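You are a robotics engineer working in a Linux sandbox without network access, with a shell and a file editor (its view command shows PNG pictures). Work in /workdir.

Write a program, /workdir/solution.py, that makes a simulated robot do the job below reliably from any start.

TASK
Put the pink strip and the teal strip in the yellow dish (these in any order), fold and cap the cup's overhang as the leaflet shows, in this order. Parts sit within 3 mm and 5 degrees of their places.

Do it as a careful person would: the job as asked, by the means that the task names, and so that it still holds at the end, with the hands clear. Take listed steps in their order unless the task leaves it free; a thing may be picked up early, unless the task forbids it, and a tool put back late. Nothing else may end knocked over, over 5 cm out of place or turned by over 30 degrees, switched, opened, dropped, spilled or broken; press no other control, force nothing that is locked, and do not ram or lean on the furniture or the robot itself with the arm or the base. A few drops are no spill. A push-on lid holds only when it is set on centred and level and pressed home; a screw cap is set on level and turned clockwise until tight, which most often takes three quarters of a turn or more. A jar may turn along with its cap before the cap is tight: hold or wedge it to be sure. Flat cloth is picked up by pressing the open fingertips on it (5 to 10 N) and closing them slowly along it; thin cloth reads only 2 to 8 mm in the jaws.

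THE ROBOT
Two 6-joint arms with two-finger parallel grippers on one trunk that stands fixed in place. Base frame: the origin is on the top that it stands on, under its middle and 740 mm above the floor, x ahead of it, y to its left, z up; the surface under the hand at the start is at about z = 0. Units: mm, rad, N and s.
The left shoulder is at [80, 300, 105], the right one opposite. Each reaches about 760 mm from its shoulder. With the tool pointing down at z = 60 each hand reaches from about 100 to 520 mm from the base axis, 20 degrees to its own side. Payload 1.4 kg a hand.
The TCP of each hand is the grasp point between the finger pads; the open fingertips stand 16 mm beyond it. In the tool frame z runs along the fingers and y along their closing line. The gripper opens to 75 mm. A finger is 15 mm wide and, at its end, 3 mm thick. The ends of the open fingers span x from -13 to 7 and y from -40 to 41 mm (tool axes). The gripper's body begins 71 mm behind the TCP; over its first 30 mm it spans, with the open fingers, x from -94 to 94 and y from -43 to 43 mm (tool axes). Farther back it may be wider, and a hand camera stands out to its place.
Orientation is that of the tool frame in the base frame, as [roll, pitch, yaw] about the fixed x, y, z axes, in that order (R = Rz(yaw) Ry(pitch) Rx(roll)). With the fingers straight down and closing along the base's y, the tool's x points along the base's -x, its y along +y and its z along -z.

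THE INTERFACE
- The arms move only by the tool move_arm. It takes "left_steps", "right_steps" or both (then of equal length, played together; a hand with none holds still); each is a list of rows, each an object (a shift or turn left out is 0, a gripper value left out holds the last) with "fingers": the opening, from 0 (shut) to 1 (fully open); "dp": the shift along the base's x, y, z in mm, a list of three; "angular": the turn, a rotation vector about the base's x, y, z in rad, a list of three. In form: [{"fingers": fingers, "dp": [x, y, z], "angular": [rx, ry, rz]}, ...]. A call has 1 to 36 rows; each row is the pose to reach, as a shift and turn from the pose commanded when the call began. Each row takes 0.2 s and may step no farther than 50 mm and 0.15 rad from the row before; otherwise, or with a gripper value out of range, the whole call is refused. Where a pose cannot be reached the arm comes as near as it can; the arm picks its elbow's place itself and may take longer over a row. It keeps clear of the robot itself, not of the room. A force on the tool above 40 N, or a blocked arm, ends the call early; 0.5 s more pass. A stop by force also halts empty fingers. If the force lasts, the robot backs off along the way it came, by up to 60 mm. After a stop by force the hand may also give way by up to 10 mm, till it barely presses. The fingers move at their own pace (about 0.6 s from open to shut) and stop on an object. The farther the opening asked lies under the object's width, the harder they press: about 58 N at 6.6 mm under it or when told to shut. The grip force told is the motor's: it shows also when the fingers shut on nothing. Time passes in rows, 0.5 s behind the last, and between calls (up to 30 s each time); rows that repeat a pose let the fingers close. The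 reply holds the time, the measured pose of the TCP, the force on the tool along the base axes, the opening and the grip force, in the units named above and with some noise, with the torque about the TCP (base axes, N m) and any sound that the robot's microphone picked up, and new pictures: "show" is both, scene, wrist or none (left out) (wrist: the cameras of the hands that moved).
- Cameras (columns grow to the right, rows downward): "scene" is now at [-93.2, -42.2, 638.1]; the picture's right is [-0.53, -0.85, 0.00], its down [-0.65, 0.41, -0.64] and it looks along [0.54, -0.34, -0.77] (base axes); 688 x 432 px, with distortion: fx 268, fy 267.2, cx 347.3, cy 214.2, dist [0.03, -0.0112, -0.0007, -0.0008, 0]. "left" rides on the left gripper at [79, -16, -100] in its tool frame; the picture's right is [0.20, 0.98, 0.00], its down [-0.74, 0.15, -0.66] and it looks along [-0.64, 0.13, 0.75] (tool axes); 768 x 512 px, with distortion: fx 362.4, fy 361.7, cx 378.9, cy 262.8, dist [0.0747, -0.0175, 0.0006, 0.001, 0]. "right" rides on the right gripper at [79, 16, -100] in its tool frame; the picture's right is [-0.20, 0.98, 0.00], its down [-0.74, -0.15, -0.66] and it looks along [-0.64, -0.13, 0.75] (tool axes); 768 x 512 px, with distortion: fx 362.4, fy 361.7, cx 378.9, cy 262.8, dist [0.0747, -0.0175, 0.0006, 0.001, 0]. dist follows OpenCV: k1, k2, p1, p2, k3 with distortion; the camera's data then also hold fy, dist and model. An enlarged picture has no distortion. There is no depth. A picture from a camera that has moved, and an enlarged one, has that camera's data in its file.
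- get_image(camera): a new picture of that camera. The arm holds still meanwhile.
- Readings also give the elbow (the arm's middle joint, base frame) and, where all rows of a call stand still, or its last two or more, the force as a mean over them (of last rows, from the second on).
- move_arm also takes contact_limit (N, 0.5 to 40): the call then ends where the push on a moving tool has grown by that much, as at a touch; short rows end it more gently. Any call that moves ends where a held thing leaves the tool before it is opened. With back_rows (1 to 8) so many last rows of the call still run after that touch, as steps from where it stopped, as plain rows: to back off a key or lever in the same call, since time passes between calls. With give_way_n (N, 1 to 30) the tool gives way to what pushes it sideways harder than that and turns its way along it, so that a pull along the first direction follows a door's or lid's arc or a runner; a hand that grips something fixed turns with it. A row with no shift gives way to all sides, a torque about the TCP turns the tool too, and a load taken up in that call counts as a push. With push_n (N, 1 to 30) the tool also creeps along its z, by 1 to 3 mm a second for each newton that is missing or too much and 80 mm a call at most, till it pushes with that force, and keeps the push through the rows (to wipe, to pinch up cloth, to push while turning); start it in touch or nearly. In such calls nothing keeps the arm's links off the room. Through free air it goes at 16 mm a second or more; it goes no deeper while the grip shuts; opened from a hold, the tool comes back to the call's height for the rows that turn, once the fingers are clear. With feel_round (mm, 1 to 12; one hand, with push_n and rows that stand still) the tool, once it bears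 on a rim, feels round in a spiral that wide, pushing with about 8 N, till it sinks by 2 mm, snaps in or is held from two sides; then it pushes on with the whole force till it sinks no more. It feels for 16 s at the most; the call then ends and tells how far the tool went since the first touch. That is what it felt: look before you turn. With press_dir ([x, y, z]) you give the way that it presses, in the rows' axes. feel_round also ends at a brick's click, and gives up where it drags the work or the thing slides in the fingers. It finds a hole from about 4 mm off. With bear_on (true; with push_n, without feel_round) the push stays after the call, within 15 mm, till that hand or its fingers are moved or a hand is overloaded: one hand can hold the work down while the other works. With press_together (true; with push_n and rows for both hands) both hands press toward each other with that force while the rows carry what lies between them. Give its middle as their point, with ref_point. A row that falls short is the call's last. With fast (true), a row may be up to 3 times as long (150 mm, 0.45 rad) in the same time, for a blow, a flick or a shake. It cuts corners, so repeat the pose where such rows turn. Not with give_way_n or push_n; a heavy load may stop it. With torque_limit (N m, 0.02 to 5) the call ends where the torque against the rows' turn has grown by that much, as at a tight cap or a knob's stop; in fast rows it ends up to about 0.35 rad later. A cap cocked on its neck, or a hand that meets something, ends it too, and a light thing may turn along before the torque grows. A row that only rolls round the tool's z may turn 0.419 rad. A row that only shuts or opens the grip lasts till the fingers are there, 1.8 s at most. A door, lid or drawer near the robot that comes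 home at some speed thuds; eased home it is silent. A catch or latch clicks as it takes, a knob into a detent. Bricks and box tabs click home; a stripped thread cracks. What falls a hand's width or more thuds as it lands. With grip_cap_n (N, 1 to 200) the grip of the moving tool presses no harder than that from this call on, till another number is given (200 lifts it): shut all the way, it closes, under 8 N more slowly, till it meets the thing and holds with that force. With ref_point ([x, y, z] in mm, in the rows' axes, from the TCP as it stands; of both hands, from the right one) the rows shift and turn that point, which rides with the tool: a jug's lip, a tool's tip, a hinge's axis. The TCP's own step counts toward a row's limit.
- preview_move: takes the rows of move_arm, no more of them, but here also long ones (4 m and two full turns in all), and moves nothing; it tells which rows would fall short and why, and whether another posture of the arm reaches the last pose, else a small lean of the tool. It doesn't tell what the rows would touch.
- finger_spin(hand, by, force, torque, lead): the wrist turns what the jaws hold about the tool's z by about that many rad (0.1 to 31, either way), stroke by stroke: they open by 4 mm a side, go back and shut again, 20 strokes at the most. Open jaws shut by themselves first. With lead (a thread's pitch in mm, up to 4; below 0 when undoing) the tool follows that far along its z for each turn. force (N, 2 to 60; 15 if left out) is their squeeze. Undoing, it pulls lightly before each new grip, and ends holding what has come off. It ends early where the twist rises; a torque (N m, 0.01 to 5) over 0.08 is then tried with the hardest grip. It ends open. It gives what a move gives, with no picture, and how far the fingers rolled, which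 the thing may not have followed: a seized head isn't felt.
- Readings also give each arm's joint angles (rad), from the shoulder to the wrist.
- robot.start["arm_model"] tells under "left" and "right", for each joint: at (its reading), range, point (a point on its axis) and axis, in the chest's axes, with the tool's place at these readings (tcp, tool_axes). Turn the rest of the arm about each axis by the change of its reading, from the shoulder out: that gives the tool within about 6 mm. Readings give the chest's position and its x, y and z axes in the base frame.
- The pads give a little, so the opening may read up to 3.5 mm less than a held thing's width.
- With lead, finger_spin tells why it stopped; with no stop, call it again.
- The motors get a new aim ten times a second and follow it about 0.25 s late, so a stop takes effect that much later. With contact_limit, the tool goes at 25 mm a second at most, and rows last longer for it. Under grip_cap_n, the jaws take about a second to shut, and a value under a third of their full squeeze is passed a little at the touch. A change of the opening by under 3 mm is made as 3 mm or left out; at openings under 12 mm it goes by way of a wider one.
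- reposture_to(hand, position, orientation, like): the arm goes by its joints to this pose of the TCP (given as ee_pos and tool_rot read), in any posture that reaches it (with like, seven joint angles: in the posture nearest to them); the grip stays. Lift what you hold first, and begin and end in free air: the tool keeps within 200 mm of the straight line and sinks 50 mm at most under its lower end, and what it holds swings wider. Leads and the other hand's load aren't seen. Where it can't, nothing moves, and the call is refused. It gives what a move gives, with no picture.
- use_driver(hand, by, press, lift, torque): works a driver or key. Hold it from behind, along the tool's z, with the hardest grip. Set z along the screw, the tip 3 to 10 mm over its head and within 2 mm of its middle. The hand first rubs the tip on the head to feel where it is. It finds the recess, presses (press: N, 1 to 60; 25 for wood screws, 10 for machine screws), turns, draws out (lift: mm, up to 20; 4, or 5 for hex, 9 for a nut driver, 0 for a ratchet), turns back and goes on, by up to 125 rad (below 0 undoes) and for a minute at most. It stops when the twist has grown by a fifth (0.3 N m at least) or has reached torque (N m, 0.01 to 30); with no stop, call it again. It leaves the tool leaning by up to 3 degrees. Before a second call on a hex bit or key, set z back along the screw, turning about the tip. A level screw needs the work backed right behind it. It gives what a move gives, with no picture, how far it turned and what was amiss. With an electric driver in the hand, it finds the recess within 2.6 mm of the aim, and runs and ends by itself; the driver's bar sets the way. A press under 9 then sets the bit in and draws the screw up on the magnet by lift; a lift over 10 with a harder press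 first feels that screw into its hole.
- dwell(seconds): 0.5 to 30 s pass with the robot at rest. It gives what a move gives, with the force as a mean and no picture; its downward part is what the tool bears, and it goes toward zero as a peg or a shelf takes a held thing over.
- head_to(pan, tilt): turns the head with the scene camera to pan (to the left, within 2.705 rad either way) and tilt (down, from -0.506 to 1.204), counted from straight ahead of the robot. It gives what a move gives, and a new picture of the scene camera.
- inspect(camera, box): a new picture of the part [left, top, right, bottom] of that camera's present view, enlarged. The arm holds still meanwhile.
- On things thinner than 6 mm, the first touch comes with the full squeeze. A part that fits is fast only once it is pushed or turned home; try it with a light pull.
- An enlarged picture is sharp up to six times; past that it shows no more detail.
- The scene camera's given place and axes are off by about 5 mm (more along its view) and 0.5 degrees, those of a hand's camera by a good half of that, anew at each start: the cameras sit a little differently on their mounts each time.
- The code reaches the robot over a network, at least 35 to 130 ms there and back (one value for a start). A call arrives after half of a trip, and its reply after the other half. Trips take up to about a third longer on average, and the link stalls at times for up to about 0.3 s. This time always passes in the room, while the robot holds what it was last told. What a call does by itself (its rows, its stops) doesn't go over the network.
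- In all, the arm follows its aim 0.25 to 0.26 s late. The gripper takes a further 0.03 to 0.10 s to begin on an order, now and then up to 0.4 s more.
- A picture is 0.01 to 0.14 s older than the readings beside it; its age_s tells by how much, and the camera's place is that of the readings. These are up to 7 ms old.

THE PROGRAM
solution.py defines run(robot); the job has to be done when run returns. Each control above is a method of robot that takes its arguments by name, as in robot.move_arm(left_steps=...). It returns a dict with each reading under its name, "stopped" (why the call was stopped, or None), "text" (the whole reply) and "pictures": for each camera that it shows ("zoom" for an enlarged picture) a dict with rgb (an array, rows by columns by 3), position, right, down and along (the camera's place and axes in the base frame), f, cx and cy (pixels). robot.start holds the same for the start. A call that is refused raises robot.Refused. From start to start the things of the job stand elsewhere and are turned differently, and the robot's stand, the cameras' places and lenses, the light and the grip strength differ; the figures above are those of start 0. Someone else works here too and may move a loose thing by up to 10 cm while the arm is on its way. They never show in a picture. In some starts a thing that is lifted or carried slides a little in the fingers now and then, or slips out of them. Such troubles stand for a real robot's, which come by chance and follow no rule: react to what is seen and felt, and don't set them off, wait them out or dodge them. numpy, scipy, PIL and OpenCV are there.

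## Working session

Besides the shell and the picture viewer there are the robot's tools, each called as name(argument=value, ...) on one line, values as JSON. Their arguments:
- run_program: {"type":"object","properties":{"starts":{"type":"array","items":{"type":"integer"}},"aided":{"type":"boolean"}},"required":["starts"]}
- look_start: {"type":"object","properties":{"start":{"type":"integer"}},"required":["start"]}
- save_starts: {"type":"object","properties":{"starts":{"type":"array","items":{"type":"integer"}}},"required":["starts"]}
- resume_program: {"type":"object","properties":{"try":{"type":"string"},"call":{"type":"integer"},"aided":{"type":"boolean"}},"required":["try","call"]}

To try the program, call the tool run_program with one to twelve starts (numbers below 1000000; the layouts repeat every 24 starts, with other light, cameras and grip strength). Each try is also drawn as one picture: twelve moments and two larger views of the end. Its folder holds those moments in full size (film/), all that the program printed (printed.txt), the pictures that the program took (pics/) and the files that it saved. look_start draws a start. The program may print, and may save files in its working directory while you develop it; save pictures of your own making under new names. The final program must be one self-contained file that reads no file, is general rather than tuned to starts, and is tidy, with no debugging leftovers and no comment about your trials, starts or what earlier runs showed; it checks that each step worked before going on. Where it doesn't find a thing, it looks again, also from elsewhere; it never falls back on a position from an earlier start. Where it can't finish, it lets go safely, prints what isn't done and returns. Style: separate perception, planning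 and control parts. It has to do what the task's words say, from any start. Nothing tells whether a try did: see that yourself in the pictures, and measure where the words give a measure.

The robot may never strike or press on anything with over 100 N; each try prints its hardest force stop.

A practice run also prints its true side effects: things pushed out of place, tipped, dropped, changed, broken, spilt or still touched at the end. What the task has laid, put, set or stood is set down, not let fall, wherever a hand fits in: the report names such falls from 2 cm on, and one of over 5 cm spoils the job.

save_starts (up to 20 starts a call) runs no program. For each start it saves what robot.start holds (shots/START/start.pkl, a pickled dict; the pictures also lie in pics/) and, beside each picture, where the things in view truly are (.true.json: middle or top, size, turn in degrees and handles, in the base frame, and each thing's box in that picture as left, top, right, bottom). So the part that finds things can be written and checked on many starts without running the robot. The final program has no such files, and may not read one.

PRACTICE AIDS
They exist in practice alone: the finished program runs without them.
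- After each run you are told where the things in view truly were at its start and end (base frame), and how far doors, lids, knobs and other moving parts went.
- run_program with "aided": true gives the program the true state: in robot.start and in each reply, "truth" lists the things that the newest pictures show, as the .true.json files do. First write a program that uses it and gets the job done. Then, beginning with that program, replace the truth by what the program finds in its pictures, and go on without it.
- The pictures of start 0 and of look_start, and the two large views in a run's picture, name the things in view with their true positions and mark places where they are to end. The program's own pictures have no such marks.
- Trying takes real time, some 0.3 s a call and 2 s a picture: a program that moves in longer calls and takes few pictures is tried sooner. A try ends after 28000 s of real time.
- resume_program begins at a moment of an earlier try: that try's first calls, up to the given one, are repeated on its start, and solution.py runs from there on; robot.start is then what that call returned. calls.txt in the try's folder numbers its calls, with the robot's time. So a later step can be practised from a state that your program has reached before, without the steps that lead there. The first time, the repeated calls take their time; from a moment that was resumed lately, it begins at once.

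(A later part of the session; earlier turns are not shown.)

View /workdir/view/sheet0.png

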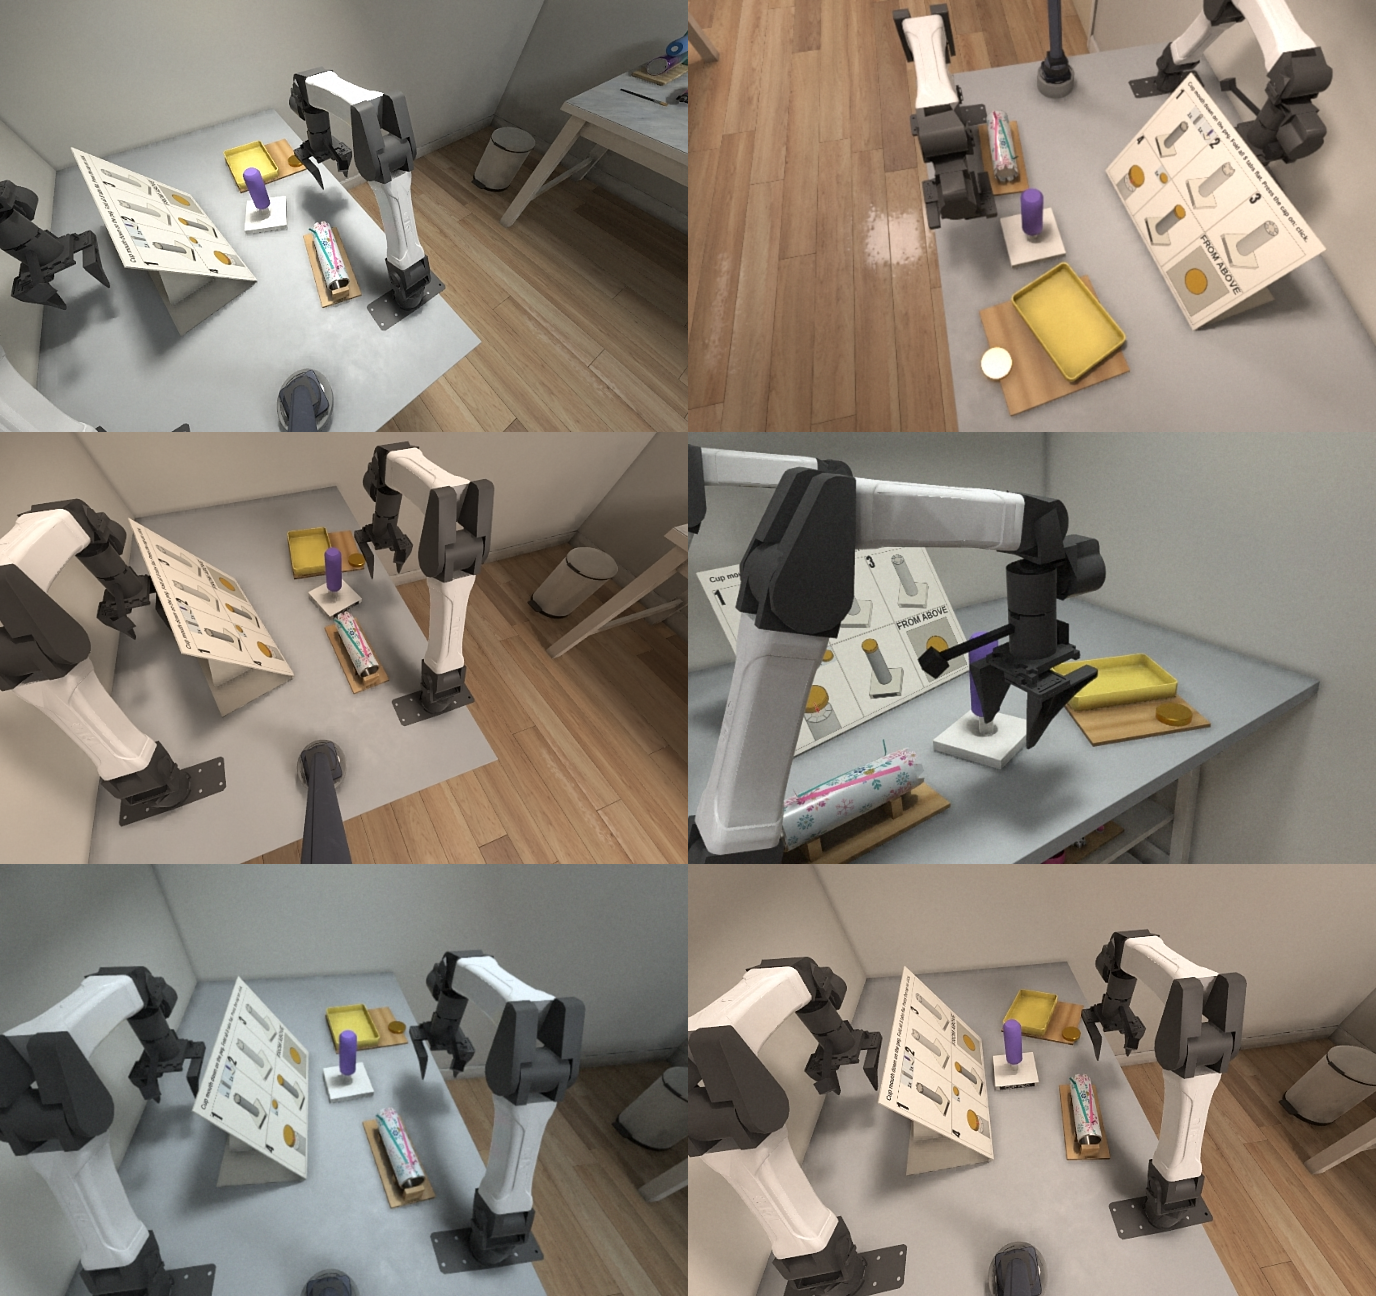

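```bash
cd /workdir; python3 -c "
import json,pickle
for s in range(24):
    t=json.load(open(f'shots/{s}/pics/000_scene.true.json'))
    d=pickle.load(open(f'shots/{s}/start.pkl','rb'))
    p=d['pictures']
    print('---',s,d['left_ee_pos'],d['right_ee_pos'],d['text'].splitlines()[-1][:40], p['scene']['position'],p['scene']['f'],p['scene']['rgb'].shape,p['right']['f'],p['right']['rgb'].shape)
    for th in sorted(t['things'],key=lambda a:a['name']):
        if th['name']=='dish': continue
        if 'size' not in th: print('  ',th); continue
        print('  ',th['name'],th.get('centre'),th['size'],th['yaw'],th.get('tilt'))
"

```

```text
--- 0 [399.3, 297.7, 108.7] [399.0, -297.9, 130.6] head pan, tilt: [-0.564, 0.878] [-93.2 -42.2 638.1] 268.0 (432, 688, 3) 362.4 (512, 768, 3)
   gold foot cap [670.0, -292.0, 14.0] [60.0, 60.0, 12.0] 56.0 0
   leaflet [484.0, 127.0, 133.0] [420.0, 193.0, 265.0] 11.0 0
   pink strip [234.0, -199.0, 84.0] [128.0, 11.0, 22.0] -21.0 25
   purple cup peg [489.0, -107.0, 91.0] [120.0, 120.0, 181.0] 68.0 0
   slim cup [235.0, -185.0, 50.0] [54.0, 54.0, 165.0] -104.0 90
   small pine board [729.0, -192.0, 4.0] [210.0, 240.0, 8.0] -2.0 0
   teal strip [250.0, -170.0, 82.0] [128.0, 11.0, 22.0] 173.0 26
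   wooden cup rest [240.0, -187.0, 23.0] [220.0, 100.0, 45.0] -14.0 0
   yellow dish [731.0, -146.0, 23.0] [200.0, 140.0, 30.0] -2.0 0
--- 1 [398.5, 297.6, 131.1] [398.1, -297.9, 130.8] chest axes: [[1.0, 0.0, 0.0], [0.0, 1.0, [ 930.4 -255.7  924. ] 467.1 (432, 688, 3) 362.4 (512, 768, 3)
   {'name': 'eighth vinyl tab', 'centre': [298.0, -199.0, 27.0], 'moves': 'turns', 'axis': [-0.05, -0.92, 0.38], 'pivot': [293.0, -199.0, 27.0], 'now': -4.0, 'shut_open': [90.0, 0.0], 'box': [310, 176, 318, 181]}
   {'name': 'fifth vinyl tab', 'centre': [298.0, -199.0, 73.0], 'moves': 'turns', 'axis': [0.05, 0.92, 0.38], 'pivot': [293.0, -199.0, 73.0], 'now': -4.0, 'shut_open': [90.0, 0.0], 'box': [309, 164, 317, 170]}
   {'name': 'first vinyl tab', 'centre': [299.0, -180.0, 27.0], 'moves': 'turns', 'axis': [-0.05, -0.92, -0.38], 'pivot': [294.0, -180.0, 27.0], 'now': -4.0, 'shut_open': [90.0, 0.0], 'box': [318, 175, 326, 181]}
   {'name': 'fourth vinyl tab', 'centre': [299.0, -180.0, 73.0], 'moves': 'turns', 'axis': [0.05, 0.92, -0.38], 'pivot': [294.0, -180.0, 73.0], 'now': -4.0, 'shut_open': [90.0, 0.0], 'box': [317, 164, 325, 168]}
   gold foot cap [709.0, -284.0, 14.0] [60.0, 60.0, 12.0] 63.0 0
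   leaflet [504.0, 175.0, 133.0] [420.0, 193.0, 265.0] 8.0 0
   pink strip [212.0, -198.0, 84.0] [128.0, 11.0, 22.0] -10.0 25
   purple cup peg [455.0, -161.0, 91.0] [120.0, 120.0, 181.0] -88.0 0
   slim cup [210.0, -185.0, 50.0] [54.0, 54.0, 165.0] -93.0 90
   small pine board [685.0, -170.0, 4.0] [210.0, 240.0, 8.0] 7.0 0
   teal strip [222.0, -167.0, 82.0] [128.0, 11.0, 22.0] -176.0 26
   wooden cup rest [216.0, -185.0, 23.0] [220.0, 100.0, 45.0] -3.0 0
   yellow dish [656.0, -134.0, 23.0] [200.0, 140.0, 30.0] 23.0 0
--- 2 [399.7, 297.8, 114.3] [398.7, -297.9, 130.8] head pan, tilt: [-0.325, 1.014] [-93.1 -22.5 627.7] 263.5 (432, 688, 3) 362.4 (512, 768, 3)
   gold foot cap [592.0, -289.0, 14.0] [60.0, 60.0, 12.0] -179.0 0
   leaflet [410.0, 157.0, 133.0] [420.0, 193.0, 265.0] 15.0 0
   pink strip [249.0, -175.0, 84.0] [128.0, 11.0, 22.0] -3.0 25
   purple cup peg [456.0, -167.0, 91.0] [120.0, 120.0, 181.0] -72.0 0
   slim cup [246.0, -162.0, 50.0] [54.0, 54.0, 165.0] -86.0 90
   small pine board [672.0, -195.0, 4.0] [210.0, 240.0, 8.0] -6.0 0
   teal strip [255.0, -143.0, 82.0] [128.0, 11.0, 22.0] -170.0 26
   wooden cup rest [251.0, -161.0, 23.0] [220.0, 100.0, 45.0] 4.0 0
   yellow dish [677.0, -150.0, 23.0] [200.0, 140.0, 30.0] -6.0 0
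--- 3 [399.0, 297.8, 132.5] [397.2, -297.6, 131.3] chest axes: [[1.0, 0.0, 0.0], [0.0, 1.0, [  35.3 -785.   489.4] 565.2 (432, 688, 3) 362.4 (512, 768, 3)
   {'name': 'fifth vinyl tab', 'centre': [311.0, -203.0, 73.0], 'moves': 'turns', 'axis': [-0.06, 0.92, 0.38], 'pivot': [307.0, -203.0, 73.0], 'now': -4.0, 'shut_open': [90.0, 0.0], 'box': [216, 319, 230, 331]}
   {'name': 'fourth vinyl tab', 'centre': [310.0, -184.0, 73.0], 'moves': 'turns', 'axis': [-0.06, 0.92, -0.38], 'pivot': [305.0, -184.0, 73.0], 'now': -4.0, 'shut_open': [90.0, 0.0], 'box': [212, 316, 221, 320]}
   gold foot cap [749.0, -289.0, 14.0] [60.0, 60.0, 12.0] -146.0 0
   leaflet [391.0, 144.0, 133.0] [420.0, 193.0, 265.0] 14.0 0
   pink strip [226.0, -212.0, 84.0] [128.0, 11.0, 22.0] -3.0 25
   purple cup peg [471.0, -140.0, 91.0] [120.0, 120.0, 181.0] 114.0 0
   {'name': 'seventh vinyl tab', 'centre': [312.0, -216.0, 41.0], 'moves': 'turns', 'axis': [0.03, -0.38, 0.92], 'pivot': [307.0, -216.0, 41.0], 'now': -4.0, 'shut_open': [90.0, 0.0], 'box': [227, 345, 237, 356]}
   {'name': 'sixth vinyl tab', 'centre': [312.0, -216.0, 60.0], 'moves': 'turns', 'axis': [-0.03, 0.38, 0.92], 'pivot': [307.0, -216.0, 60.0], 'now': -4.0, 'shut_open': [90.0, 0.0], 'box': [224, 332, 236, 346]}
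   slim cup [223.0, -199.0, 50.0] [54.0, 54.0, 165.0] -86.0 90
   small pine board [731.0, -189.0, 4.0] [210.0, 240.0, 8.0] -23.0 0
   teal strip [232.0, -180.0, 82.0] [128.0, 11.0, 22.0] -169.0 26
   wooden cup rest [228.0, -199.0, 23.0] [220.0, 100.0, 45.0] 4.0 0
   yellow dish [749.0, -147.0, 23.0] [200.0, 140.0, 30.0] -23.0 0
--- 4 [398.4, 298.0, 131.5] [398.1, -297.9, 130.9] head pan, tilt: [-0.119, 0.815] [-78.2  -9.8 643.1] 304.1 (432, 688, 3) 362.4 (512, 768, 3)
   {'name': 'fourth vinyl tab', 'centre': [344.0, -155.0, 73.0], 'moves': 'turns', 'axis': [-0.1, 0.92, -0.38], 'pivot': [340.0, -156.0, 73.0], 'now': -4.0, 'shut_open': [90.0, 0.0], 'box': [380, 244, 388, 251]}
   gold foot cap [734.0, -290.0, 14.0] [60.0, 60.0, 12.0] -45.0 0
   leaflet [447.0, 119.0, 133.0] [420.0, 193.0, 265.0] -3.0 0
   pink strip [262.0, -187.0, 84.0] [128.0, 11.0, 22.0] 0.0 25
   purple cup peg [507.0, -92.0, 91.0] [120.0, 120.0, 181.0] 6.0 0
   slim cup [258.0, -174.0, 50.0] [54.0, 54.0, 165.0] -84.0 90
   small pine board [753.0, -182.0, 4.0] [210.0, 240.0, 8.0] 5.0 0
   teal strip [266.0, -155.0, 82.0] [128.0, 11.0, 22.0] -167.0 26
   wooden cup rest [263.0, -174.0, 23.0] [220.0, 100.0, 45.0] 6.0 0
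   yellow dish [748.0, -136.0, 23.0] [200.0, 140.0, 30.0] 5.0 0
--- 5 [396.6, 297.6, 131.4] [398.6, -297.8, 130.8] head pan, tilt: [-0.188, 0.86] [-81.5 -15.  639.4] 294.0 (432, 688, 3) 362.4 (512, 768, 3)
   {'name': 'fifth vinyl tab', 'centre': [383.0, -229.0, 73.0], 'moves': 'turns', 'axis': [0.14, 0.91, 0.38], 'pivot': [378.0, -228.0, 73.0], 'now': -4.0, 'shut_open': [90.0, 0.0]}
   {'name': 'fourth vinyl tab', 'centre': [386.0, -210.0, 73.0], 'moves': 'turns', 'axis': [0.14, 0.91, -0.38], 'pivot': [381.0, -210.0, 73.0], 'now': -4.0, 'shut_open': [90.0, 0.0], 'box': [386, 210, 393, 215]}
   gold foot cap [615.0, -261.0, 14.0] [60.0, 60.0, 12.0] 116.0 0
   leaflet [442.0, 121.0, 133.0] [420.0, 193.0, 265.0] 0.0 0
   pink strip [298.0, -219.0, 84.0] [128.0, 11.0, 22.0] -16.0 25
   purple cup peg [492.0, -62.0, 91.0] [120.0, 120.0, 181.0] -92.0 0
   {'name': 'seventh vinyl tab', 'centre': [381.0, -243.0, 41.0], 'moves': 'turns', 'axis': [-0.06, -0.38, 0.92], 'pivot': [376.0, -242.0, 41.0], 'now': -4.0, 'shut_open': [90.0, 0.0]}
   {'name': 'sixth vinyl tab', 'centre': [381.0, -243.0, 60.0], 'moves': 'turns', 'axis': [0.06, 0.38, 0.92], 'pivot': [376.0, -242.0, 60.0], 'now': -4.0, 'shut_open': [90.0, 0.0]}
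   slim cup [298.0, -206.0, 50.0] [54.0, 54.0, 165.0] -99.0 90
   small pine board [721.0, -195.0, 4.0] [210.0, 240.0, 8.0] -26.0 0
   teal strip [311.0, -190.0, 82.0] [128.0, 11.0, 22.0] 178.0 26
   {'name': 'third vinyl tab', 'centre': [388.0, -197.0, 60.0], 'moves': 'turns', 'axis': [0.06, 0.38, -0.92], 'pivot': [383.0, -196.0, 60.0], 'now': -4.0, 'shut_open': [90.0, 0.0]}
   wooden cup rest [303.0, -207.0, 23.0] [220.0, 100.0, 45.0] -9.0 0
   yellow dish [741.0, -153.0, 23.0] [200.0, 140.0, 30.0] -26.0 0
--- 6 [293.3, 377.2, 121.9] [399.4, -297.9, 130.6] chest axes: [[1.0, 0.0, 0.0], [0.0, 1.0, [-264.2 -352.   728.3] 550.7 (432, 688, 3) 362.4 (512, 768, 3)
   {'name': 'fifth vinyl tab', 'centre': [310.0, -174.0, 73.0], 'moves': 'turns', 'axis': [0.17, 0.91, 0.38], 'pivot': [306.0, -173.0, 73.0], 'now': -4.0, 'shut_open': [90.0, 0.0], 'box': [384, 291, 394, 301]}
   {'name': 'fourth vinyl tab', 'centre': [314.0, -155.0, 73.0], 'moves': 'turns', 'axis': [0.17, 0.91, -0.38], 'pivot': [309.0, -154.0, 73.0], 'now': -4.0, 'shut_open': [90.0, 0.0], 'box': [373, 287, 384, 293]}
   gold foot cap [640.0, -290.0, 14.0] [60.0, 60.0, 12.0] -32.0 0
   leaflet [537.0, 171.0, 133.0] [420.0, 193.0, 265.0] -19.0 0
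   pink strip [226.0, -161.0, 84.0] [128.0, 11.0, 22.0] -17.0 25
   purple cup peg [490.0, -149.0, 91.0] [120.0, 120.0, 181.0] -178.0 0
   {'name': 'sixth vinyl tab', 'centre': [308.0, -187.0, 60.0], 'moves': 'turns', 'axis': [0.07, 0.38, 0.92], 'pivot': [303.0, -186.0, 60.0], 'now': -4.0, 'shut_open': [90.0, 0.0], 'box': [393, 299, 400, 311]}
   slim cup [226.0, -148.0, 50.0] [54.0, 54.0, 165.0] -101.0 90
   small pine board [703.0, -176.0, 4.0] [210.0, 240.0, 8.0] 4.0 0
   teal strip [239.0, -132.0, 82.0] [128.0, 11.0, 22.0] 176.0 26
   wooden cup rest [231.0, -149.0, 23.0] [220.0, 100.0, 45.0] -11.0 0
   yellow dish [700.0, -131.0, 23.0] [200.0, 140.0, 30.0] 4.0 0
--- 7 [399.8, 297.3, 115.1] [398.7, -297.9, 131.0] chest axes: [[1.0, 0.0, 0.0], [0.0, 1.0, [ 675.6 -326.7 1029. ] 443.4 (432, 688, 3) 362.4 (512, 768, 3)
   {'name': 'eighth vinyl tab', 'centre': [360.0, -191.0, 27.0], 'moves': 'turns', 'axis': [-0.02, -0.92, 0.38], 'pivot': [356.0, -191.0, 27.0], 'now': -4.0, 'shut_open': [90.0, 0.0], 'box': [334, 147, 341, 153]}
   {'name': 'fifth vinyl tab', 'centre': [360.0, -191.0, 73.0], 'moves': 'turns', 'axis': [0.02, 0.92, 0.38], 'pivot': [356.0, -191.0, 73.0], 'now': -4.0, 'shut_open': [90.0, 0.0], 'box': [333, 139, 340, 147]}
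   {'name': 'first vinyl tab', 'centre': [361.0, -172.0, 27.0], 'moves': 'turns', 'axis': [-0.02, -0.92, -0.38], 'pivot': [356.0, -172.0, 27.0], 'now': -4.0, 'shut_open': [90.0, 0.0], 'box': [341, 143, 348, 151]}
   {'name': 'fourth vinyl tab', 'centre': [361.0, -172.0, 73.0], 'moves': 'turns', 'axis': [0.02, 0.92, -0.38], 'pivot': [356.0, -172.0, 73.0], 'now': -4.0, 'shut_open': [90.0, 0.0], 'box': [341, 137, 348, 143]}
   gold foot cap [654.0, -266.0, 14.0] [60.0, 60.0, 12.0] -45.0 0
   leaflet [433.0, 140.0, 133.0] [420.0, 193.0, 265.0] 11.0 0
   pink strip [275.0, -193.0, 84.0] [128.0, 11.0, 22.0] -8.0 25
   purple cup peg [508.0, -77.0, 91.0] [120.0, 120.0, 181.0] -4.0 0
   {'name': 'second vinyl tab', 'centre': [361.0, -158.0, 41.0], 'moves': 'turns', 'axis': [-0.01, -0.38, -0.92], 'pivot': [356.0, -158.0, 41.0], 'now': -4.0, 'shut_open': [90.0, 0.0]}
   {'name': 'seventh vinyl tab', 'centre': [360.0, -205.0, 41.0], 'moves': 'turns', 'axis': [-0.01, -0.38, 0.92], 'pivot': [355.0, -204.0, 41.0], 'now': -4.0, 'shut_open': [90.0, 0.0]}
   {'name': 'sixth vinyl tab', 'centre': [360.0, -205.0, 60.0], 'moves': 'turns', 'axis': [0.01, 0.38, 0.92], 'pivot': [355.0, -204.0, 60.0], 'now': -4.0, 'shut_open': [90.0, 0.0]}
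   slim cup [273.0, -180.0, 50.0] [54.0, 54.0, 165.0] -91.0 90
   teal strip [283.0, -162.0, 82.0] [128.0, 11.0, 22.0] -174.0 26
   {'name': 'third vinyl tab', 'centre': [361.0, -158.0, 60.0], 'moves': 'turns', 'axis': [0.01, 0.38, -0.92], 'pivot': [356.0, -158.0, 60.0], 'now': -4.0, 'shut_open': [90.0, 0.0]}
   wooden cup rest [278.0, -180.0, 23.0] [220.0, 100.0, 45.0] -1.0 0
--- 8 [400.1, 297.8, 115.3] [399.0, -297.8, 130.6] head pan, tilt: [-0.215, 0.958] [-87.5 -15.8 631.9] 262.0 (432, 688, 3) 362.4 (512, 768, 3)
   {'name': 'fifth vinyl tab', 'centre': [372.0, -198.0, 73.0], 'moves': 'turns', 'axis': [-0.24, 0.89, 0.38], 'pivot': [368.0, -199.0, 73.0], 'now': -4.0, 'shut_open': [90.0, 0.0]}
   {'name': 'fourth vinyl tab', 'centre': [367.0, -179.0, 73.0], 'moves': 'turns', 'axis': [-0.24, 0.89, -0.38], 'pivot': [363.0, -180.0, 73.0], 'now': -4.0, 'shut_open': [90.0, 0.0]}
   gold foot cap [804.0, -261.0, 14.0] [60.0, 60.0, 12.0] -18.0 0
   leaflet [437.0, 141.0, 133.0] [420.0, 193.0, 265.0] -3.0 0
   pink strip [291.0, -223.0, 84.0] [128.0, 11.0, 22.0] 8.0 25
   purple cup peg [526.0, -152.0, 91.0] [120.0, 120.0, 181.0] -42.0 0
   {'name': 'seventh vinyl tab', 'centre': [376.0, -211.0, 41.0], 'moves': 'turns', 'axis': [0.1, -0.37, 0.92], 'pivot': [371.0, -212.0, 41.0], 'now': -4.0, 'shut_open': [90.0, 0.0]}
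   {'name': 'sixth vinyl tab', 'centre': [376.0, -211.0, 60.0], 'moves': 'turns', 'axis': [-0.1, 0.37, 0.92], 'pivot': [371.0, -212.0, 60.0], 'now': -4.0, 'shut_open': [90.0, 0.0]}
   slim cup [285.0, -211.0, 50.0] [54.0, 54.0, 165.0] -75.0 90
   small pine board [771.0, -180.0, 4.0] [210.0, 240.0, 8.0] -2.0 0
   teal strip [290.0, -191.0, 82.0] [128.0, 11.0, 22.0] -159.0 26
   {'name': 'third vinyl tab', 'centre': [364.0, -166.0, 60.0], 'moves': 'turns', 'axis': [-0.1, 0.37, -0.92], 'pivot': [360.0, -167.0, 60.0], 'now': -4.0, 'shut_open': [90.0, 0.0]}
   wooden cup rest [290.0, -209.0, 23.0] [220.0, 100.0, 45.0] 15.0 0
   yellow dish [773.0, -134.0, 23.0] [200.0, 140.0, 30.0] -2.0 0
--- 9 [398.5, 297.6, 125.4] [397.7, -297.8, 130.8] chest axes: [[1.0, 0.0, 0.0], [0.0, 1.0, [ 852.7 -438.4  954.7] 433.2 (432, 688, 3) 362.4 (512, 768, 3)
   {'name': 'eighth vinyl tab', 'centre': [302.0, -167.0, 27.0], 'moves': 'turns', 'axis': [-0.02, -0.92, 0.38], 'pivot': [298.0, -167.0, 27.0], 'now': -4.0, 'shut_open': [90.0, 0.0], 'box': [326, 168, 333, 172]}
   {'name': 'fifth vinyl tab', 'centre': [302.0, -167.0, 73.0], 'moves': 'turns', 'axis': [0.02, 0.92, 0.38], 'pivot': [298.0, -167.0, 73.0], 'now': -4.0, 'shut_open': [90.0, 0.0], 'box': [325, 156, 332, 162]}
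   {'name': 'first vinyl tab', 'centre': [303.0, -148.0, 27.0], 'moves': 'turns', 'axis': [-0.02, -0.92, -0.38], 'pivot': [298.0, -148.0, 27.0], 'now': -4.0, 'shut_open': [90.0, 0.0], 'box': [333, 163, 339, 169]}
   {'name': 'fourth vinyl tab', 'centre': [303.0, -148.0, 73.0], 'moves': 'turns', 'axis': [0.02, 0.92, -0.38], 'pivot': [298.0, -148.0, 73.0], 'now': -4.0, 'shut_open': [90.0, 0.0], 'box': [332, 154, 339, 158]}
   gold foot cap [804.0, -291.0, 14.0] [60.0, 60.0, 12.0] -38.0 0
   leaflet [530.0, 131.0, 133.0] [420.0, 193.0, 265.0] -1.0 0
   pink strip [217.0, -169.0, 84.0] [128.0, 11.0, 22.0] -8.0 25
   purple cup peg [477.0, -128.0, 91.0] [120.0, 120.0, 181.0] -64.0 0
   slim cup [215.0, -156.0, 50.0] [54.0, 54.0, 165.0] -91.0 90
   small pine board [738.0, -174.0, 4.0] [210.0, 240.0, 8.0] -5.0 0
   teal strip [226.0, -138.0, 82.0] [128.0, 11.0, 22.0] -175.0 26
   wooden cup rest [220.0, -156.0, 23.0] [220.0, 100.0, 45.0] -1.0 0
   yellow dish [742.0, -128.0, 23.0] [200.0, 140.0, 30.0] -5.0 0
--- 10 [398.2, 297.7, 131.2] [399.2, -297.9, 130.6] head pan, tilt: [-0.161, 0.963] [-87.  -11.9 631.5] 349.5 (432, 688, 3) 362.4 (512, 768, 3)
   {'name': 'fifth vinyl tab', 'centre': [276.0, -170.0, 73.0], 'moves': 'turns', 'axis': [0.13, 0.91, 0.38], 'pivot': [271.0, -170.0, 73.0], 'now': -4.0, 'shut_open': [90.0, 0.0], 'box': [394, 210, 402, 216]}
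   {'name': 'fourth vinyl tab', 'centre': [279.0, -151.0, 73.0], 'moves': 'turns', 'axis': [0.13, 0.91, -0.38], 'pivot': [274.0, -151.0, 73.0], 'now': -4.0, 'shut_open': [90.0, 0.0], 'box': [384, 210, 394, 217]}
   gold foot cap [616.0, -254.0, 14.0] [60.0, 60.0, 12.0] 37.0 0
   leaflet [391.0, 138.0, 133.0] [420.0, 193.0, 265.0] 8.0 0
   pink strip [191.0, -161.0, 84.0] [128.0, 11.0, 22.0] -15.0 25
   purple cup peg [428.0, -164.0, 91.0] [120.0, 120.0, 181.0] -148.0 0
   slim cup [190.0, -148.0, 50.0] [54.0, 54.0, 165.0] -98.0 90
   small pine board [661.0, -155.0, 4.0] [210.0, 240.0, 8.0] 8.0 0
< truncated lines 142-175 >
...0] [220.0, 100.0, 45.0] -13.0 0
--- 13 [397.6, 298.5, 131.4] [397.7, -298.4, 130.8] chest axes: [[1.0, 0.0, 0.0], [0.0, 1.0, [ 427.2 -364.7 1050.8] 476.4 (432, 688, 3) 362.4 (512, 768, 3)
   {'name': 'fifth vinyl tab', 'centre': [334.0, -167.0, 73.0], 'moves': 'turns', 'axis': [0.1, 0.92, 0.38], 'pivot': [330.0, -166.0, 73.0], 'now': -4.0, 'shut_open': [90.0, 0.0], 'box': [266, 225, 273, 233]}
   {'name': 'first vinyl tab', 'centre': [336.0, -147.0, 27.0], 'moves': 'turns', 'axis': [-0.1, -0.92, -0.38], 'pivot': [332.0, -147.0, 27.0], 'now': -4.0, 'shut_open': [90.0, 0.0], 'box': [268, 220, 274, 226]}
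   {'name': 'fourth vinyl tab', 'centre': [336.0, -147.0, 73.0], 'moves': 'turns', 'axis': [0.1, 0.92, -0.38], 'pivot': [332.0, -147.0, 73.0], 'now': -4.0, 'shut_open': [90.0, 0.0], 'box': [264, 217, 271, 224]}
   gold foot cap [764.0, -277.0, 14.0] [60.0, 60.0, 12.0] 22.0 0
   leaflet [585.0, 150.0, 133.0] [420.0, 193.0, 265.0] -4.0 0
   pink strip [249.0, -161.0, 84.0] [128.0, 11.0, 22.0] -13.0 25
   purple cup peg [488.0, -66.0, 91.0] [120.0, 120.0, 181.0] 22.0 0
   {'name': 'sixth vinyl tab', 'centre': [333.0, -180.0, 60.0], 'moves': 'turns', 'axis': [0.04, 0.38, 0.92], 'pivot': [328.0, -179.0, 60.0], 'now': -4.0, 'shut_open': [90.0, 0.0], 'box': [268, 233, 276, 238]}
   slim cup [248.0, -148.0, 50.0] [54.0, 54.0, 165.0] -96.0 90
   small pine board [719.0, -191.0, 4.0] [210.0, 240.0, 8.0] -4.0 0
   teal strip [260.0, -131.0, 82.0] [128.0, 11.0, 22.0] -180.0 26
   wooden cup rest [253.0, -148.0, 23.0] [220.0, 100.0, 45.0] -6.0 0
   yellow dish [722.0, -145.0, 23.0] [200.0, 140.0, 30.0] -4.0 0
--- 14 [397.9, 297.9, 131.4] [398.6, -298.5, 130.7] head pan, tilt: [-0.469, 0.838] [-87.6 -36.8 641.3] 356.7 (432, 688, 3) 362.4 (512, 768, 3)
   {'name': 'fifth vinyl tab', 'centre': [290.0, -205.0, 73.0], 'moves': 'turns', 'axis': [0.19, 0.9, 0.38], 'pivot': [286.0, -204.0, 73.0], 'now': -4.0, 'shut_open': [90.0, 0.0], 'box': [334, 246, 343, 252]}
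   {'name': 'fourth vinyl tab', 'centre': [294.0, -186.0, 73.0], 'moves': 'turns', 'axis': [0.19, 0.9, -0.38], 'pivot': [290.0, -185.0, 73.0], 'now': -4.0, 'shut_open': [90.0, 0.0], 'box': [325, 248, 334, 256]}
   gold foot cap [650.0, -227.0, 14.0] [60.0, 60.0, 12.0] -7.0 0
   leaflet [508.0, 162.0, 133.0] [420.0, 193.0, 265.0] 8.0 0
   pink strip [206.0, -190.0, 84.0] [128.0, 11.0, 22.0] -19.0 26
   purple cup peg [470.0, -142.0, 91.0] [120.0, 120.0, 181.0] -60.0 0
   slim cup [206.0, -177.0, 50.0] [54.0, 54.0, 165.0] -102.0 90
   small pine board [733.0, -176.0, 4.0] [210.0, 240.0, 8.0] -22.0 0
   teal strip [220.0, -162.0, 82.0] [128.0, 11.0, 22.0] 175.0 25
   wooden cup rest [211.0, -178.0, 23.0] [220.0, 100.0, 45.0] -12.0 0
   yellow dish [750.0, -134.0, 23.0] [200.0, 140.0, 30.0] -22.0 0
--- 15 [398.4, 297.5, 131.0] [399.3, -297.5, 130.3] head pan, tilt: [-0.236, 0.831] [-80.6 -19.1 641.9] 300.4 (432, 688, 3) 362.4 (512, 768, 3)
   {'name': 'fifth vinyl tab', 'centre': [322.0, -256.0, 73.0], 'moves': 'turns', 'axis': [0.54, 0.75, 0.38], 'pivot': [318.0, -253.0, 73.0], 'now': -4.0, 'shut_open': [90.0, 0.0], 'box': [401, 235, 408, 242]}
   {'name': 'fourth vinyl tab', 'centre': [333.0, -240.0, 73.0], 'moves': 'turns', 'axis': [0.54, 0.75, -0.38], 'pivot': [329.0, -238.0, 73.0], 'now': -4.0, 'shut_open': [90.0, 0.0], 'box': [393, 233, 400, 237]}
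   gold foot cap [633.0, -270.0, 13.0] [60.0, 60.0, 12.0] 82.0 14
   leaflet [428.0, 162.0, 133.0] [420.0, 193.0, 265.0] 10.0 0
   pink strip [250.0, -209.0, 84.0] [128.0, 11.0, 22.0] -42.0 25
   purple cup peg [481.0, -155.0, 91.0] [120.0, 120.0, 181.0] -150.0 0
   slim cup [256.0, -197.0, 50.0] [54.0, 54.0, 165.0] -125.0 90
   small pine board [722.0, -160.0, 4.0] [210.0, 240.0, 8.0] -10.0 0
   teal strip [275.0, -188.0, 82.0] [128.0, 11.0, 22.0] 151.0 26
   wooden cup rest [260.0, -200.0, 23.0] [220.0, 100.0, 45.0] -35.0 0
   yellow dish [730.0, -114.0, 23.0] [200.0, 140.0, 30.0] -10.0 0
--- 16 [397.1, 298.0, 131.9] [396.9, -297.6, 131.1] chest axes: [[1.0, 0.0, 0.0], [0.0, 1.0, [ 501.2 -352.3 1036. ] 578.8 (432, 688, 3) 362.4 (512, 768, 3)
   {'name': 'eighth vinyl tab', 'centre': [317.0, -178.0, 27.0], 'moves': 'turns', 'axis': [0.06, -0.92, 0.38], 'pivot': [312.0, -179.0, 27.0], 'now': -4.0, 'shut_open': [90.0, 0.0], 'box': [260, 198, 267, 205]}
   {'name': 'fifth vinyl tab', 'centre': [317.0, -178.0, 73.0], 'moves': 'turns', 'axis': [-0.06, 0.92, 0.38], 'pivot': [312.0, -179.0, 73.0], 'now': -4.0, 'shut_open': [90.0, 0.0], 'box': [256, 191, 263, 202]}
   {'name': 'first vinyl tab', 'centre': [315.0, -159.0, 27.0], 'moves': 'turns', 'axis': [0.06, -0.92, -0.38], 'pivot': [311.0, -160.0, 27.0], 'now': -4.0, 'shut_open': [90.0, 0.0], 'box': [262, 187, 268, 197]}
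   {'name': 'fourth vinyl tab', 'centre': [315.0, -159.0, 73.0], 'moves': 'turns', 'axis': [-0.06, 0.92, -0.38], 'pivot': [311.0, -160.0, 73.0], 'now': -4.0, 'shut_open': [90.0, 0.0], 'box': [257, 181, 265, 190]}
   gold foot cap [755.0, -263.0, 14.0] [60.0, 60.0, 12.0] -9.0 0
   leaflet [428.0, 138.0, 133.0] [420.0, 193.0, 265.0] 10.0 0
   pink strip [232.0, -188.0, 84.0] [128.0, 11.0, 22.0] -3.0 25
   purple cup peg [470.0, -139.0, 91.0] [120.0, 120.0, 181.0] 24.0 0
   {'name': 'second vinyl tab', 'centre': [314.0, -146.0, 41.0], 'moves': 'turns', 'axis': [0.03, -0.38, -0.92], 'pivot': [310.0, -146.0, 41.0], 'now': -4.0, 'shut_open': [90.0, 0.0], 'box': [262, 180, 269, 185]}
   {'name': 'sixth vinyl tab', 'centre': [317.0, -192.0, 60.0], 'moves': 'turns', 'axis': [-0.03, 0.38, 0.92], 'pivot': [313.0, -192.0, 60.0], 'now': -4.0, 'shut_open': [90.0, 0.0], 'box': [256, 202, 263, 209]}
   slim cup [228.0, -175.0, 50.0] [54.0, 54.0, 165.0] -86.0 90
   small pine board [690.0, -168.0, 4.0] [210.0, 240.0, 8.0] -9.0 0
   teal strip [237.0, -156.0, 82.0] [128.0, 11.0, 22.0] -169.0 26
   wooden cup rest [234.0, -175.0, 23.0] [220.0, 100.0, 45.0] 4.0 0
   yellow dish [697.0, -123.0, 23.0] [200.0, 140.0, 30.0] -9.0 0
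--- 17 [397.7, 297.7, 131.4] [399.1, -298.2, 130.6] chest axes: [[1.0, 0.0, 0.0], [0.0, 1.0, [ 877.6 -452.8  902.6] 444.0 (432, 688, 3) 362.4 (512, 768, 3)
   {'name': 'first vinyl tab', 'centre': [300.0, -176.0, 27.0], 'moves': 'turns', 'axis': [-0.4, -0.83, -0.38], 'pivot': [296.0, -174.0, 27.0], 'now': -4.0, 'shut_open': [90.0, 0.0], 'box': [330, 178, 337, 184]}
   {'name': 'fourth vinyl tab', 'centre': [300.0, -176.0, 73.0], 'moves': 'turns', 'axis': [0.4, 0.83, -0.38], 'pivot': [296.0, -174.0, 73.0], 'now': -4.0, 'shut_open': [90.0, 0.0], 'box': [329, 167, 336, 172]}
   gold foot cap [780.0, -254.0, 13.0] [60.0, 60.0, 12.0] 178.0 14
   leaflet [464.0, 115.0, 133.0] [420.0, 193.0, 265.0] -2.0 0
   pink strip [214.0, -159.0, 84.0] [128.0, 11.0, 22.0] -33.0 25
   purple cup peg [478.0, -127.0, 91.0] [120.0, 120.0, 181.0] -56.0 0
   slim cup [217.0, -146.0, 50.0] [54.0, 54.0, 165.0] -116.0 90
   small pine board [687.0, -155.0, 4.0] [210.0, 240.0, 8.0] 1.0 0
   teal strip [234.0, -135.0, 82.0] [128.0, 11.0, 22.0] 161.0 26
   wooden cup rest [222.0, -149.0, 23.0] [220.0, 100.0, 45.0] -26.0 0
   yellow dish [686.0, -109.0, 23.0] [200.0, 140.0, 30.0] 1.0 0
--- 18 [398.6, 298.0, 131.4] [397.1, -298.1, 130.8] head pan, tilt: [-0.199, 0.778] [-77.5 -16.7 646.2] 331.4 (432, 688, 3) 362.4 (512, 768, 3)
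   {'name': 'fifth vinyl tab', 'centre': [324.0, -233.0, 73.0], 'moves': 'turns', 'axis': [0.13, 0.91, 0.38], 'pivot': [320.0, -232.0, 73.0], 'now': -4.0, 'shut_open': [90.0, 0.0], 'box': [406, 261, 414, 267]}
   {'name': 'fourth vinyl tab', 'centre': [327.0, -214.0, 73.0], 'moves': 'turns', 'axis': [0.13, 0.91, -0.38], 'pivot': [323.0, -213.0, 73.0], 'now': -4.0, 'shut_open': [90.0, 0.0], 'box': [397, 261, 406, 268]}
   gold foot cap [606.0, -292.0, 11.0] [60.0, 60.0, 12.0] 98.0 10
   leaflet [535.0, 121.0, 133.0] [420.0, 193.0, 265.0] 1.0 0
   pink strip [240.0, -224.0, 84.0] [128.0, 11.0, 22.0] -15.0 25
   purple cup peg [474.0, -175.0, 91.0] [120.0, 120.0, 181.0] -46.0 0
   slim cup [239.0, -210.0, 50.0] [54.0, 54.0, 165.0] -98.0 90
   small pine board [690.0, -162.0, 4.0] [210.0, 240.0, 8.0] 0.0 0
   teal strip [252.0, -194.0, 82.0] [128.0, 11.0, 22.0] 178.0 26
   wooden cup rest [244.0, -211.0, 23.0] [220.0, 100.0, 45.0] -8.0 0
   yellow dish [660.0, -110.0, 23.0] [200.0, 140.0, 30.0] 98.0 0
--- 19 [398.5, 297.7, 128.6] [397.9, -297.8, 130.8] chest axes: [[1.0, 0.0, 0.0], [0.0, 1.0, [ 581.6 -333.5 1019.4] 502.7 (432, 688, 3) 362.4 (512, 768, 3)
   {'name': 'eighth vinyl tab', 'centre': [352.0, -169.0, 27.0], 'moves': 'turns', 'axis': [0.04, -0.92, 0.38], 'pivot': [347.0, -169.0, 27.0], 'now': -4.0, 'shut_open': [90.0, 0.0], 'box': [281, 168, 288, 176]}
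   {'name': 'fifth vinyl tab', 'centre': [352.0, -169.0, 73.0], 'moves': 'turns', 'axis': [-0.04, 0.92, 0.38], 'pivot': [347.0, -169.0, 73.0], 'now': -4.0, 'shut_open': [90.0, 0.0], 'box': [277, 160, 285, 170]}
   {'name': 'first vinyl tab', 'centre': [351.0, -150.0, 27.0], 'moves': 'turns', 'axis': [0.04, -0.92, -0.38], 'pivot': [346.0, -150.0, 27.0], 'now': -4.0, 'shut_open': [90.0, 0.0], 'box': [284, 160, 292, 168]}
   {'name': 'fourth vinyl tab', 'centre': [351.0, -150.0, 73.0], 'moves': 'turns', 'axis': [-0.04, 0.92, -0.38], 'pivot': [346.0, -150.0, 73.0], 'now': -4.0, 'shut_open': [90.0, 0.0], 'box': [281, 153, 290, 161]}
   gold foot cap [746.0, -239.0, 14.0] [60.0, 60.0, 12.0] 7.0 0
   leaflet [444.0, 157.0, 133.0] [420.0, 193.0, 265.0] 16.0 0
   pink strip [267.0, -177.0, 84.0] [128.0, 11.0, 22.0] -4.0 25
   purple cup peg [478.0, -124.0, 91.0] [120.0, 120.0, 181.0] 175.0 0
   {'name': 'second vinyl tab', 'centre': [350.0, -136.0, 41.0], 'moves': 'turns', 'axis': [0.02, -0.38, -0.92], 'pivot': [346.0, -137.0, 41.0], 'now': -4.0, 'shut_open': [90.0, 0.0], 'box': [288, 154, 294, 160]}
   {'name': 'sixth vinyl tab', 'centre': [352.0, -183.0, 60.0], 'moves': 'turns', 'axis': [-0.02, 0.38, 0.92], 'pivot': [348.0, -183.0, 60.0], 'now': -4.0, 'shut_open': [90.0, 0.0], 'box': [276, 171, 282, 177]}
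   slim cup [264.0, -164.0, 50.0] [54.0, 54.0, 165.0] -87.0 90
   small pine board [710.0, -152.0, 4.0] [210.0, 240.0, 8.0] -14.0 0
   teal strip [273.0, -145.0, 82.0] [128.0, 11.0, 22.0] -171.0 26
   wooden cup rest [269.0, -164.0, 23.0] [220.0, 100.0, 45.0] 3.0 0
   yellow dish [721.0, -108.0, 23.0] [200.0, 140.0, 30.0] -14.0 0
--- 20 [306.7, 297.9, 125.1] [399.1, -297.6, 125.4] chest axes: [[1.0, 0.0, 0.0], [0.0, 1.0, [-228.5 -420.4 1186.3] 578.8 (432, 688, 3) 362.4 (512, 768, 3)
   {'name': 'fifth vinyl tab', 'centre': [345.0, -147.0, 73.0], 'moves': 'turns', 'axis': [-0.34, 0.86, 0.38], 'pivot': [340.0, -149.0, 73.0], 'now': -4.0, 'shut_open': [90.0, 0.0], 'box': [346, 271, 354, 277]}
   {'name': 'fourth vinyl tab', 'centre': [337.0, -129.0, 73.0], 'moves': 'turns', 'axis': [-0.34, 0.86, -0.38], 'pivot': [333.0, -131.0, 73.0], 'now': -4.0, 'shut_open': [90.0, 0.0], 'box': [338, 270, 346, 276]}
   gold foot cap [816.0, -275.0, 14.0] [60.0, 60.0, 12.0] 150.0 0
   leaflet [461.0, 144.0, 133.0] [420.0, 193.0, 265.0] -10.0 0
   pink strip [266.0, -182.0, 84.0] [128.0, 11.0, 22.0] 15.0 25
   purple cup peg [523.0, -107.0, 91.0] [120.0, 120.0, 181.0] 67.0 0
   slim cup [259.0, -171.0, 50.0] [54.0, 54.0, 165.0] -68.0 90
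   small pine board [779.0, -191.0, 4.0] [210.0, 240.0, 8.0] -11.0 0
   teal strip [262.0, -150.0, 82.0] [128.0, 11.0, 22.0] -152.0 26
   wooden cup rest [264.0, -169.0, 23.0] [220.0, 100.0, 45.0] 22.0 0
   yellow dish [788.0, -146.0, 23.0] [200.0, 140.0, 30.0] -11.0 0
--- 21 [398.8, 297.8, 121.6] [398.4, -298.2, 130.8] chest axes: [[1.0, 0.0, 0.0], [0.0, 1.0, [ -696.4 -1189.5  1587.1] 578.8 (432, 688, 3) 362.4 (512, 768, 3)
   gold foot cap [684.0, -246.0, 14.0] [60.0, 60.0, 12.0] 158.0 0
   leaflet [480.0, 143.0, 133.0] [420.0, 193.0, 265.0] 5.0 0
   pink strip [258.0, -209.0, 84.0] [128.0, 11.0, 22.0] -44.0 25
   purple cup peg [518.0, -70.0, 91.0] [120.0, 120.0, 181.0] -21.0 0
   slim cup [264.0, -197.0, 50.0] [54.0, 54.0, 165.0] -127.0 90
   small pine board [766.0, -183.0, 4.0] [210.0, 240.0, 8.0] -28.0 0
   wooden cup rest [268.0, -200.0, 23.0] [220.0, 100.0, 45.0] -37.0 0
   yellow dish [788.0, -142.0, 23.0] [200.0, 140.0, 30.0] -28.0 0
--- 22 [396.6, 297.2, 131.7] [398.0, -297.8, 130.7] chest axes: [[1.0, 0.0, 0.0], [0.0, 1.0, [-384.9 -336.6  395.1] 578.8 (432, 688, 3) 362.4 (512, 768, 3)
   {'name': 'fifth vinyl tab', 'centre': [312.0, -209.0, 73.0], 'moves': 'turns', 'axis': [0.22, 0.9, 0.38], 'pivot': [308.0, -208.0, 73.0], 'now': -4.0, 'shut_open': [90.0, 0.0], 'box': [340, 310, 352, 319]}
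   gold foot cap [698.0, -280.0, 14.0] [60.0, 60.0, 12.0] 135.0 0
   leaflet [409.0, 116.0, 133.0] [420.0, 193.0, 265.0] -9.0 0
   pink strip [228.0, -192.0, 84.0] [128.0, 11.0, 22.0] -20.0 25
   purple cup peg [483.0, -107.0, 91.0] [120.0, 120.0, 181.0] -4.0 0
   {'name': 'sixth vinyl tab', 'centre': [309.0, -223.0, 60.0], 'moves': 'turns', 'axis': [0.09, 0.37, 0.92], 'pivot': [304.0, -221.0, 60.0], 'now': -4.0, 'shut_open': [90.0, 0.0], 'box': [352, 320, 360, 332]}
   slim cup [229.0, -179.0, 50.0] [54.0, 54.0, 165.0] -104.0 90
   small pine board [714.0, -172.0, 4.0] [210.0, 240.0, 8.0] -13.0 0
   teal strip [243.0, -164.0, 82.0] [128.0, 11.0, 22.0] 173.0 26
   wooden cup rest [234.0, -180.0, 23.0] [220.0, 100.0, 45.0] -14.0 0
   yellow dish [724.0, -127.0, 23.0] [200.0, 140.0, 30.0] -13.0 0
--- 23 [397.8, 297.9, 135.4] [398.6, -298.1, 130.8] chest axes: [[1.0, 0.0, 0.0], [0.0, 1.0, [ 925.9 -349.7  930.2] 447.1 (432, 688, 3) 362.4 (512, 768, 3)
   {'name': 'eighth vinyl tab', 'centre': [312.0, -159.0, 27.0], 'moves': 'turns', 'axis': [0.16, -0.91, 0.38], 'pivot': [307.0, -160.0, 27.0], 'now': -4.0, 'shut_open': [90.0, 0.0], 'box': [326, 170, 333, 175]}
   {'name': 'fifth vinyl tab', 'centre': [312.0, -159.0, 73.0], 'moves': 'turns', 'axis': [-0.16, 0.91, 0.38], 'pivot': [307.0, -160.0, 73.0], 'now': -4.0, 'shut_open': [90.0, 0.0], 'box': [325, 158, 332, 164]}
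   {'name': 'first vinyl tab', 'centre': [308.0, -140.0, 27.0], 'moves': 'turns', 'axis': [0.16, -0.91, -0.38], 'pivot': [304.0, -141.0, 27.0], 'now': -4.0, 'shut_open': [90.0, 0.0], 'box': [333, 166, 339, 172]}
   {'name': 'fourth vinyl tab', 'centre': [308.0, -140.0, 73.0], 'moves': 'turns', 'axis': [-0.16, 0.91, -0.38], 'pivot': [304.0, -141.0, 73.0], 'now': -4.0, 'shut_open': [90.0, 0.0], 'box': [332, 156, 339, 160]}
   gold foot cap [749.0, -277.0, 14.0] [60.0, 60.0, 12.0] -71.0 0
   leaflet [458.0, 157.0, 133.0] [420.0, 193.0, 265.0] 12.0 0
   pink strip [228.0, -177.0, 84.0] [128.0, 11.0, 22.0] 3.0 25
   purple cup peg [483.0, -79.0, 91.0] [120.0, 120.0, 181.0] 5.0 0
   slim cup [223.0, -165.0, 50.0] [54.0, 54.0, 165.0] -80.0 90
   small pine board [739.0, -158.0, 4.0] [210.0, 240.0, 8.0] -22.0 0
   teal strip [230.0, -145.0, 82.0] [128.0, 11.0, 22.0] -164.0 26
   wooden cup rest [229.0, -164.0, 23.0] [220.0, 100.0, 45.0] 10.0 0
   yellow dish [756.0, -115.0, 23.0] [200.0, 140.0, 30.0] -22.0 0
```

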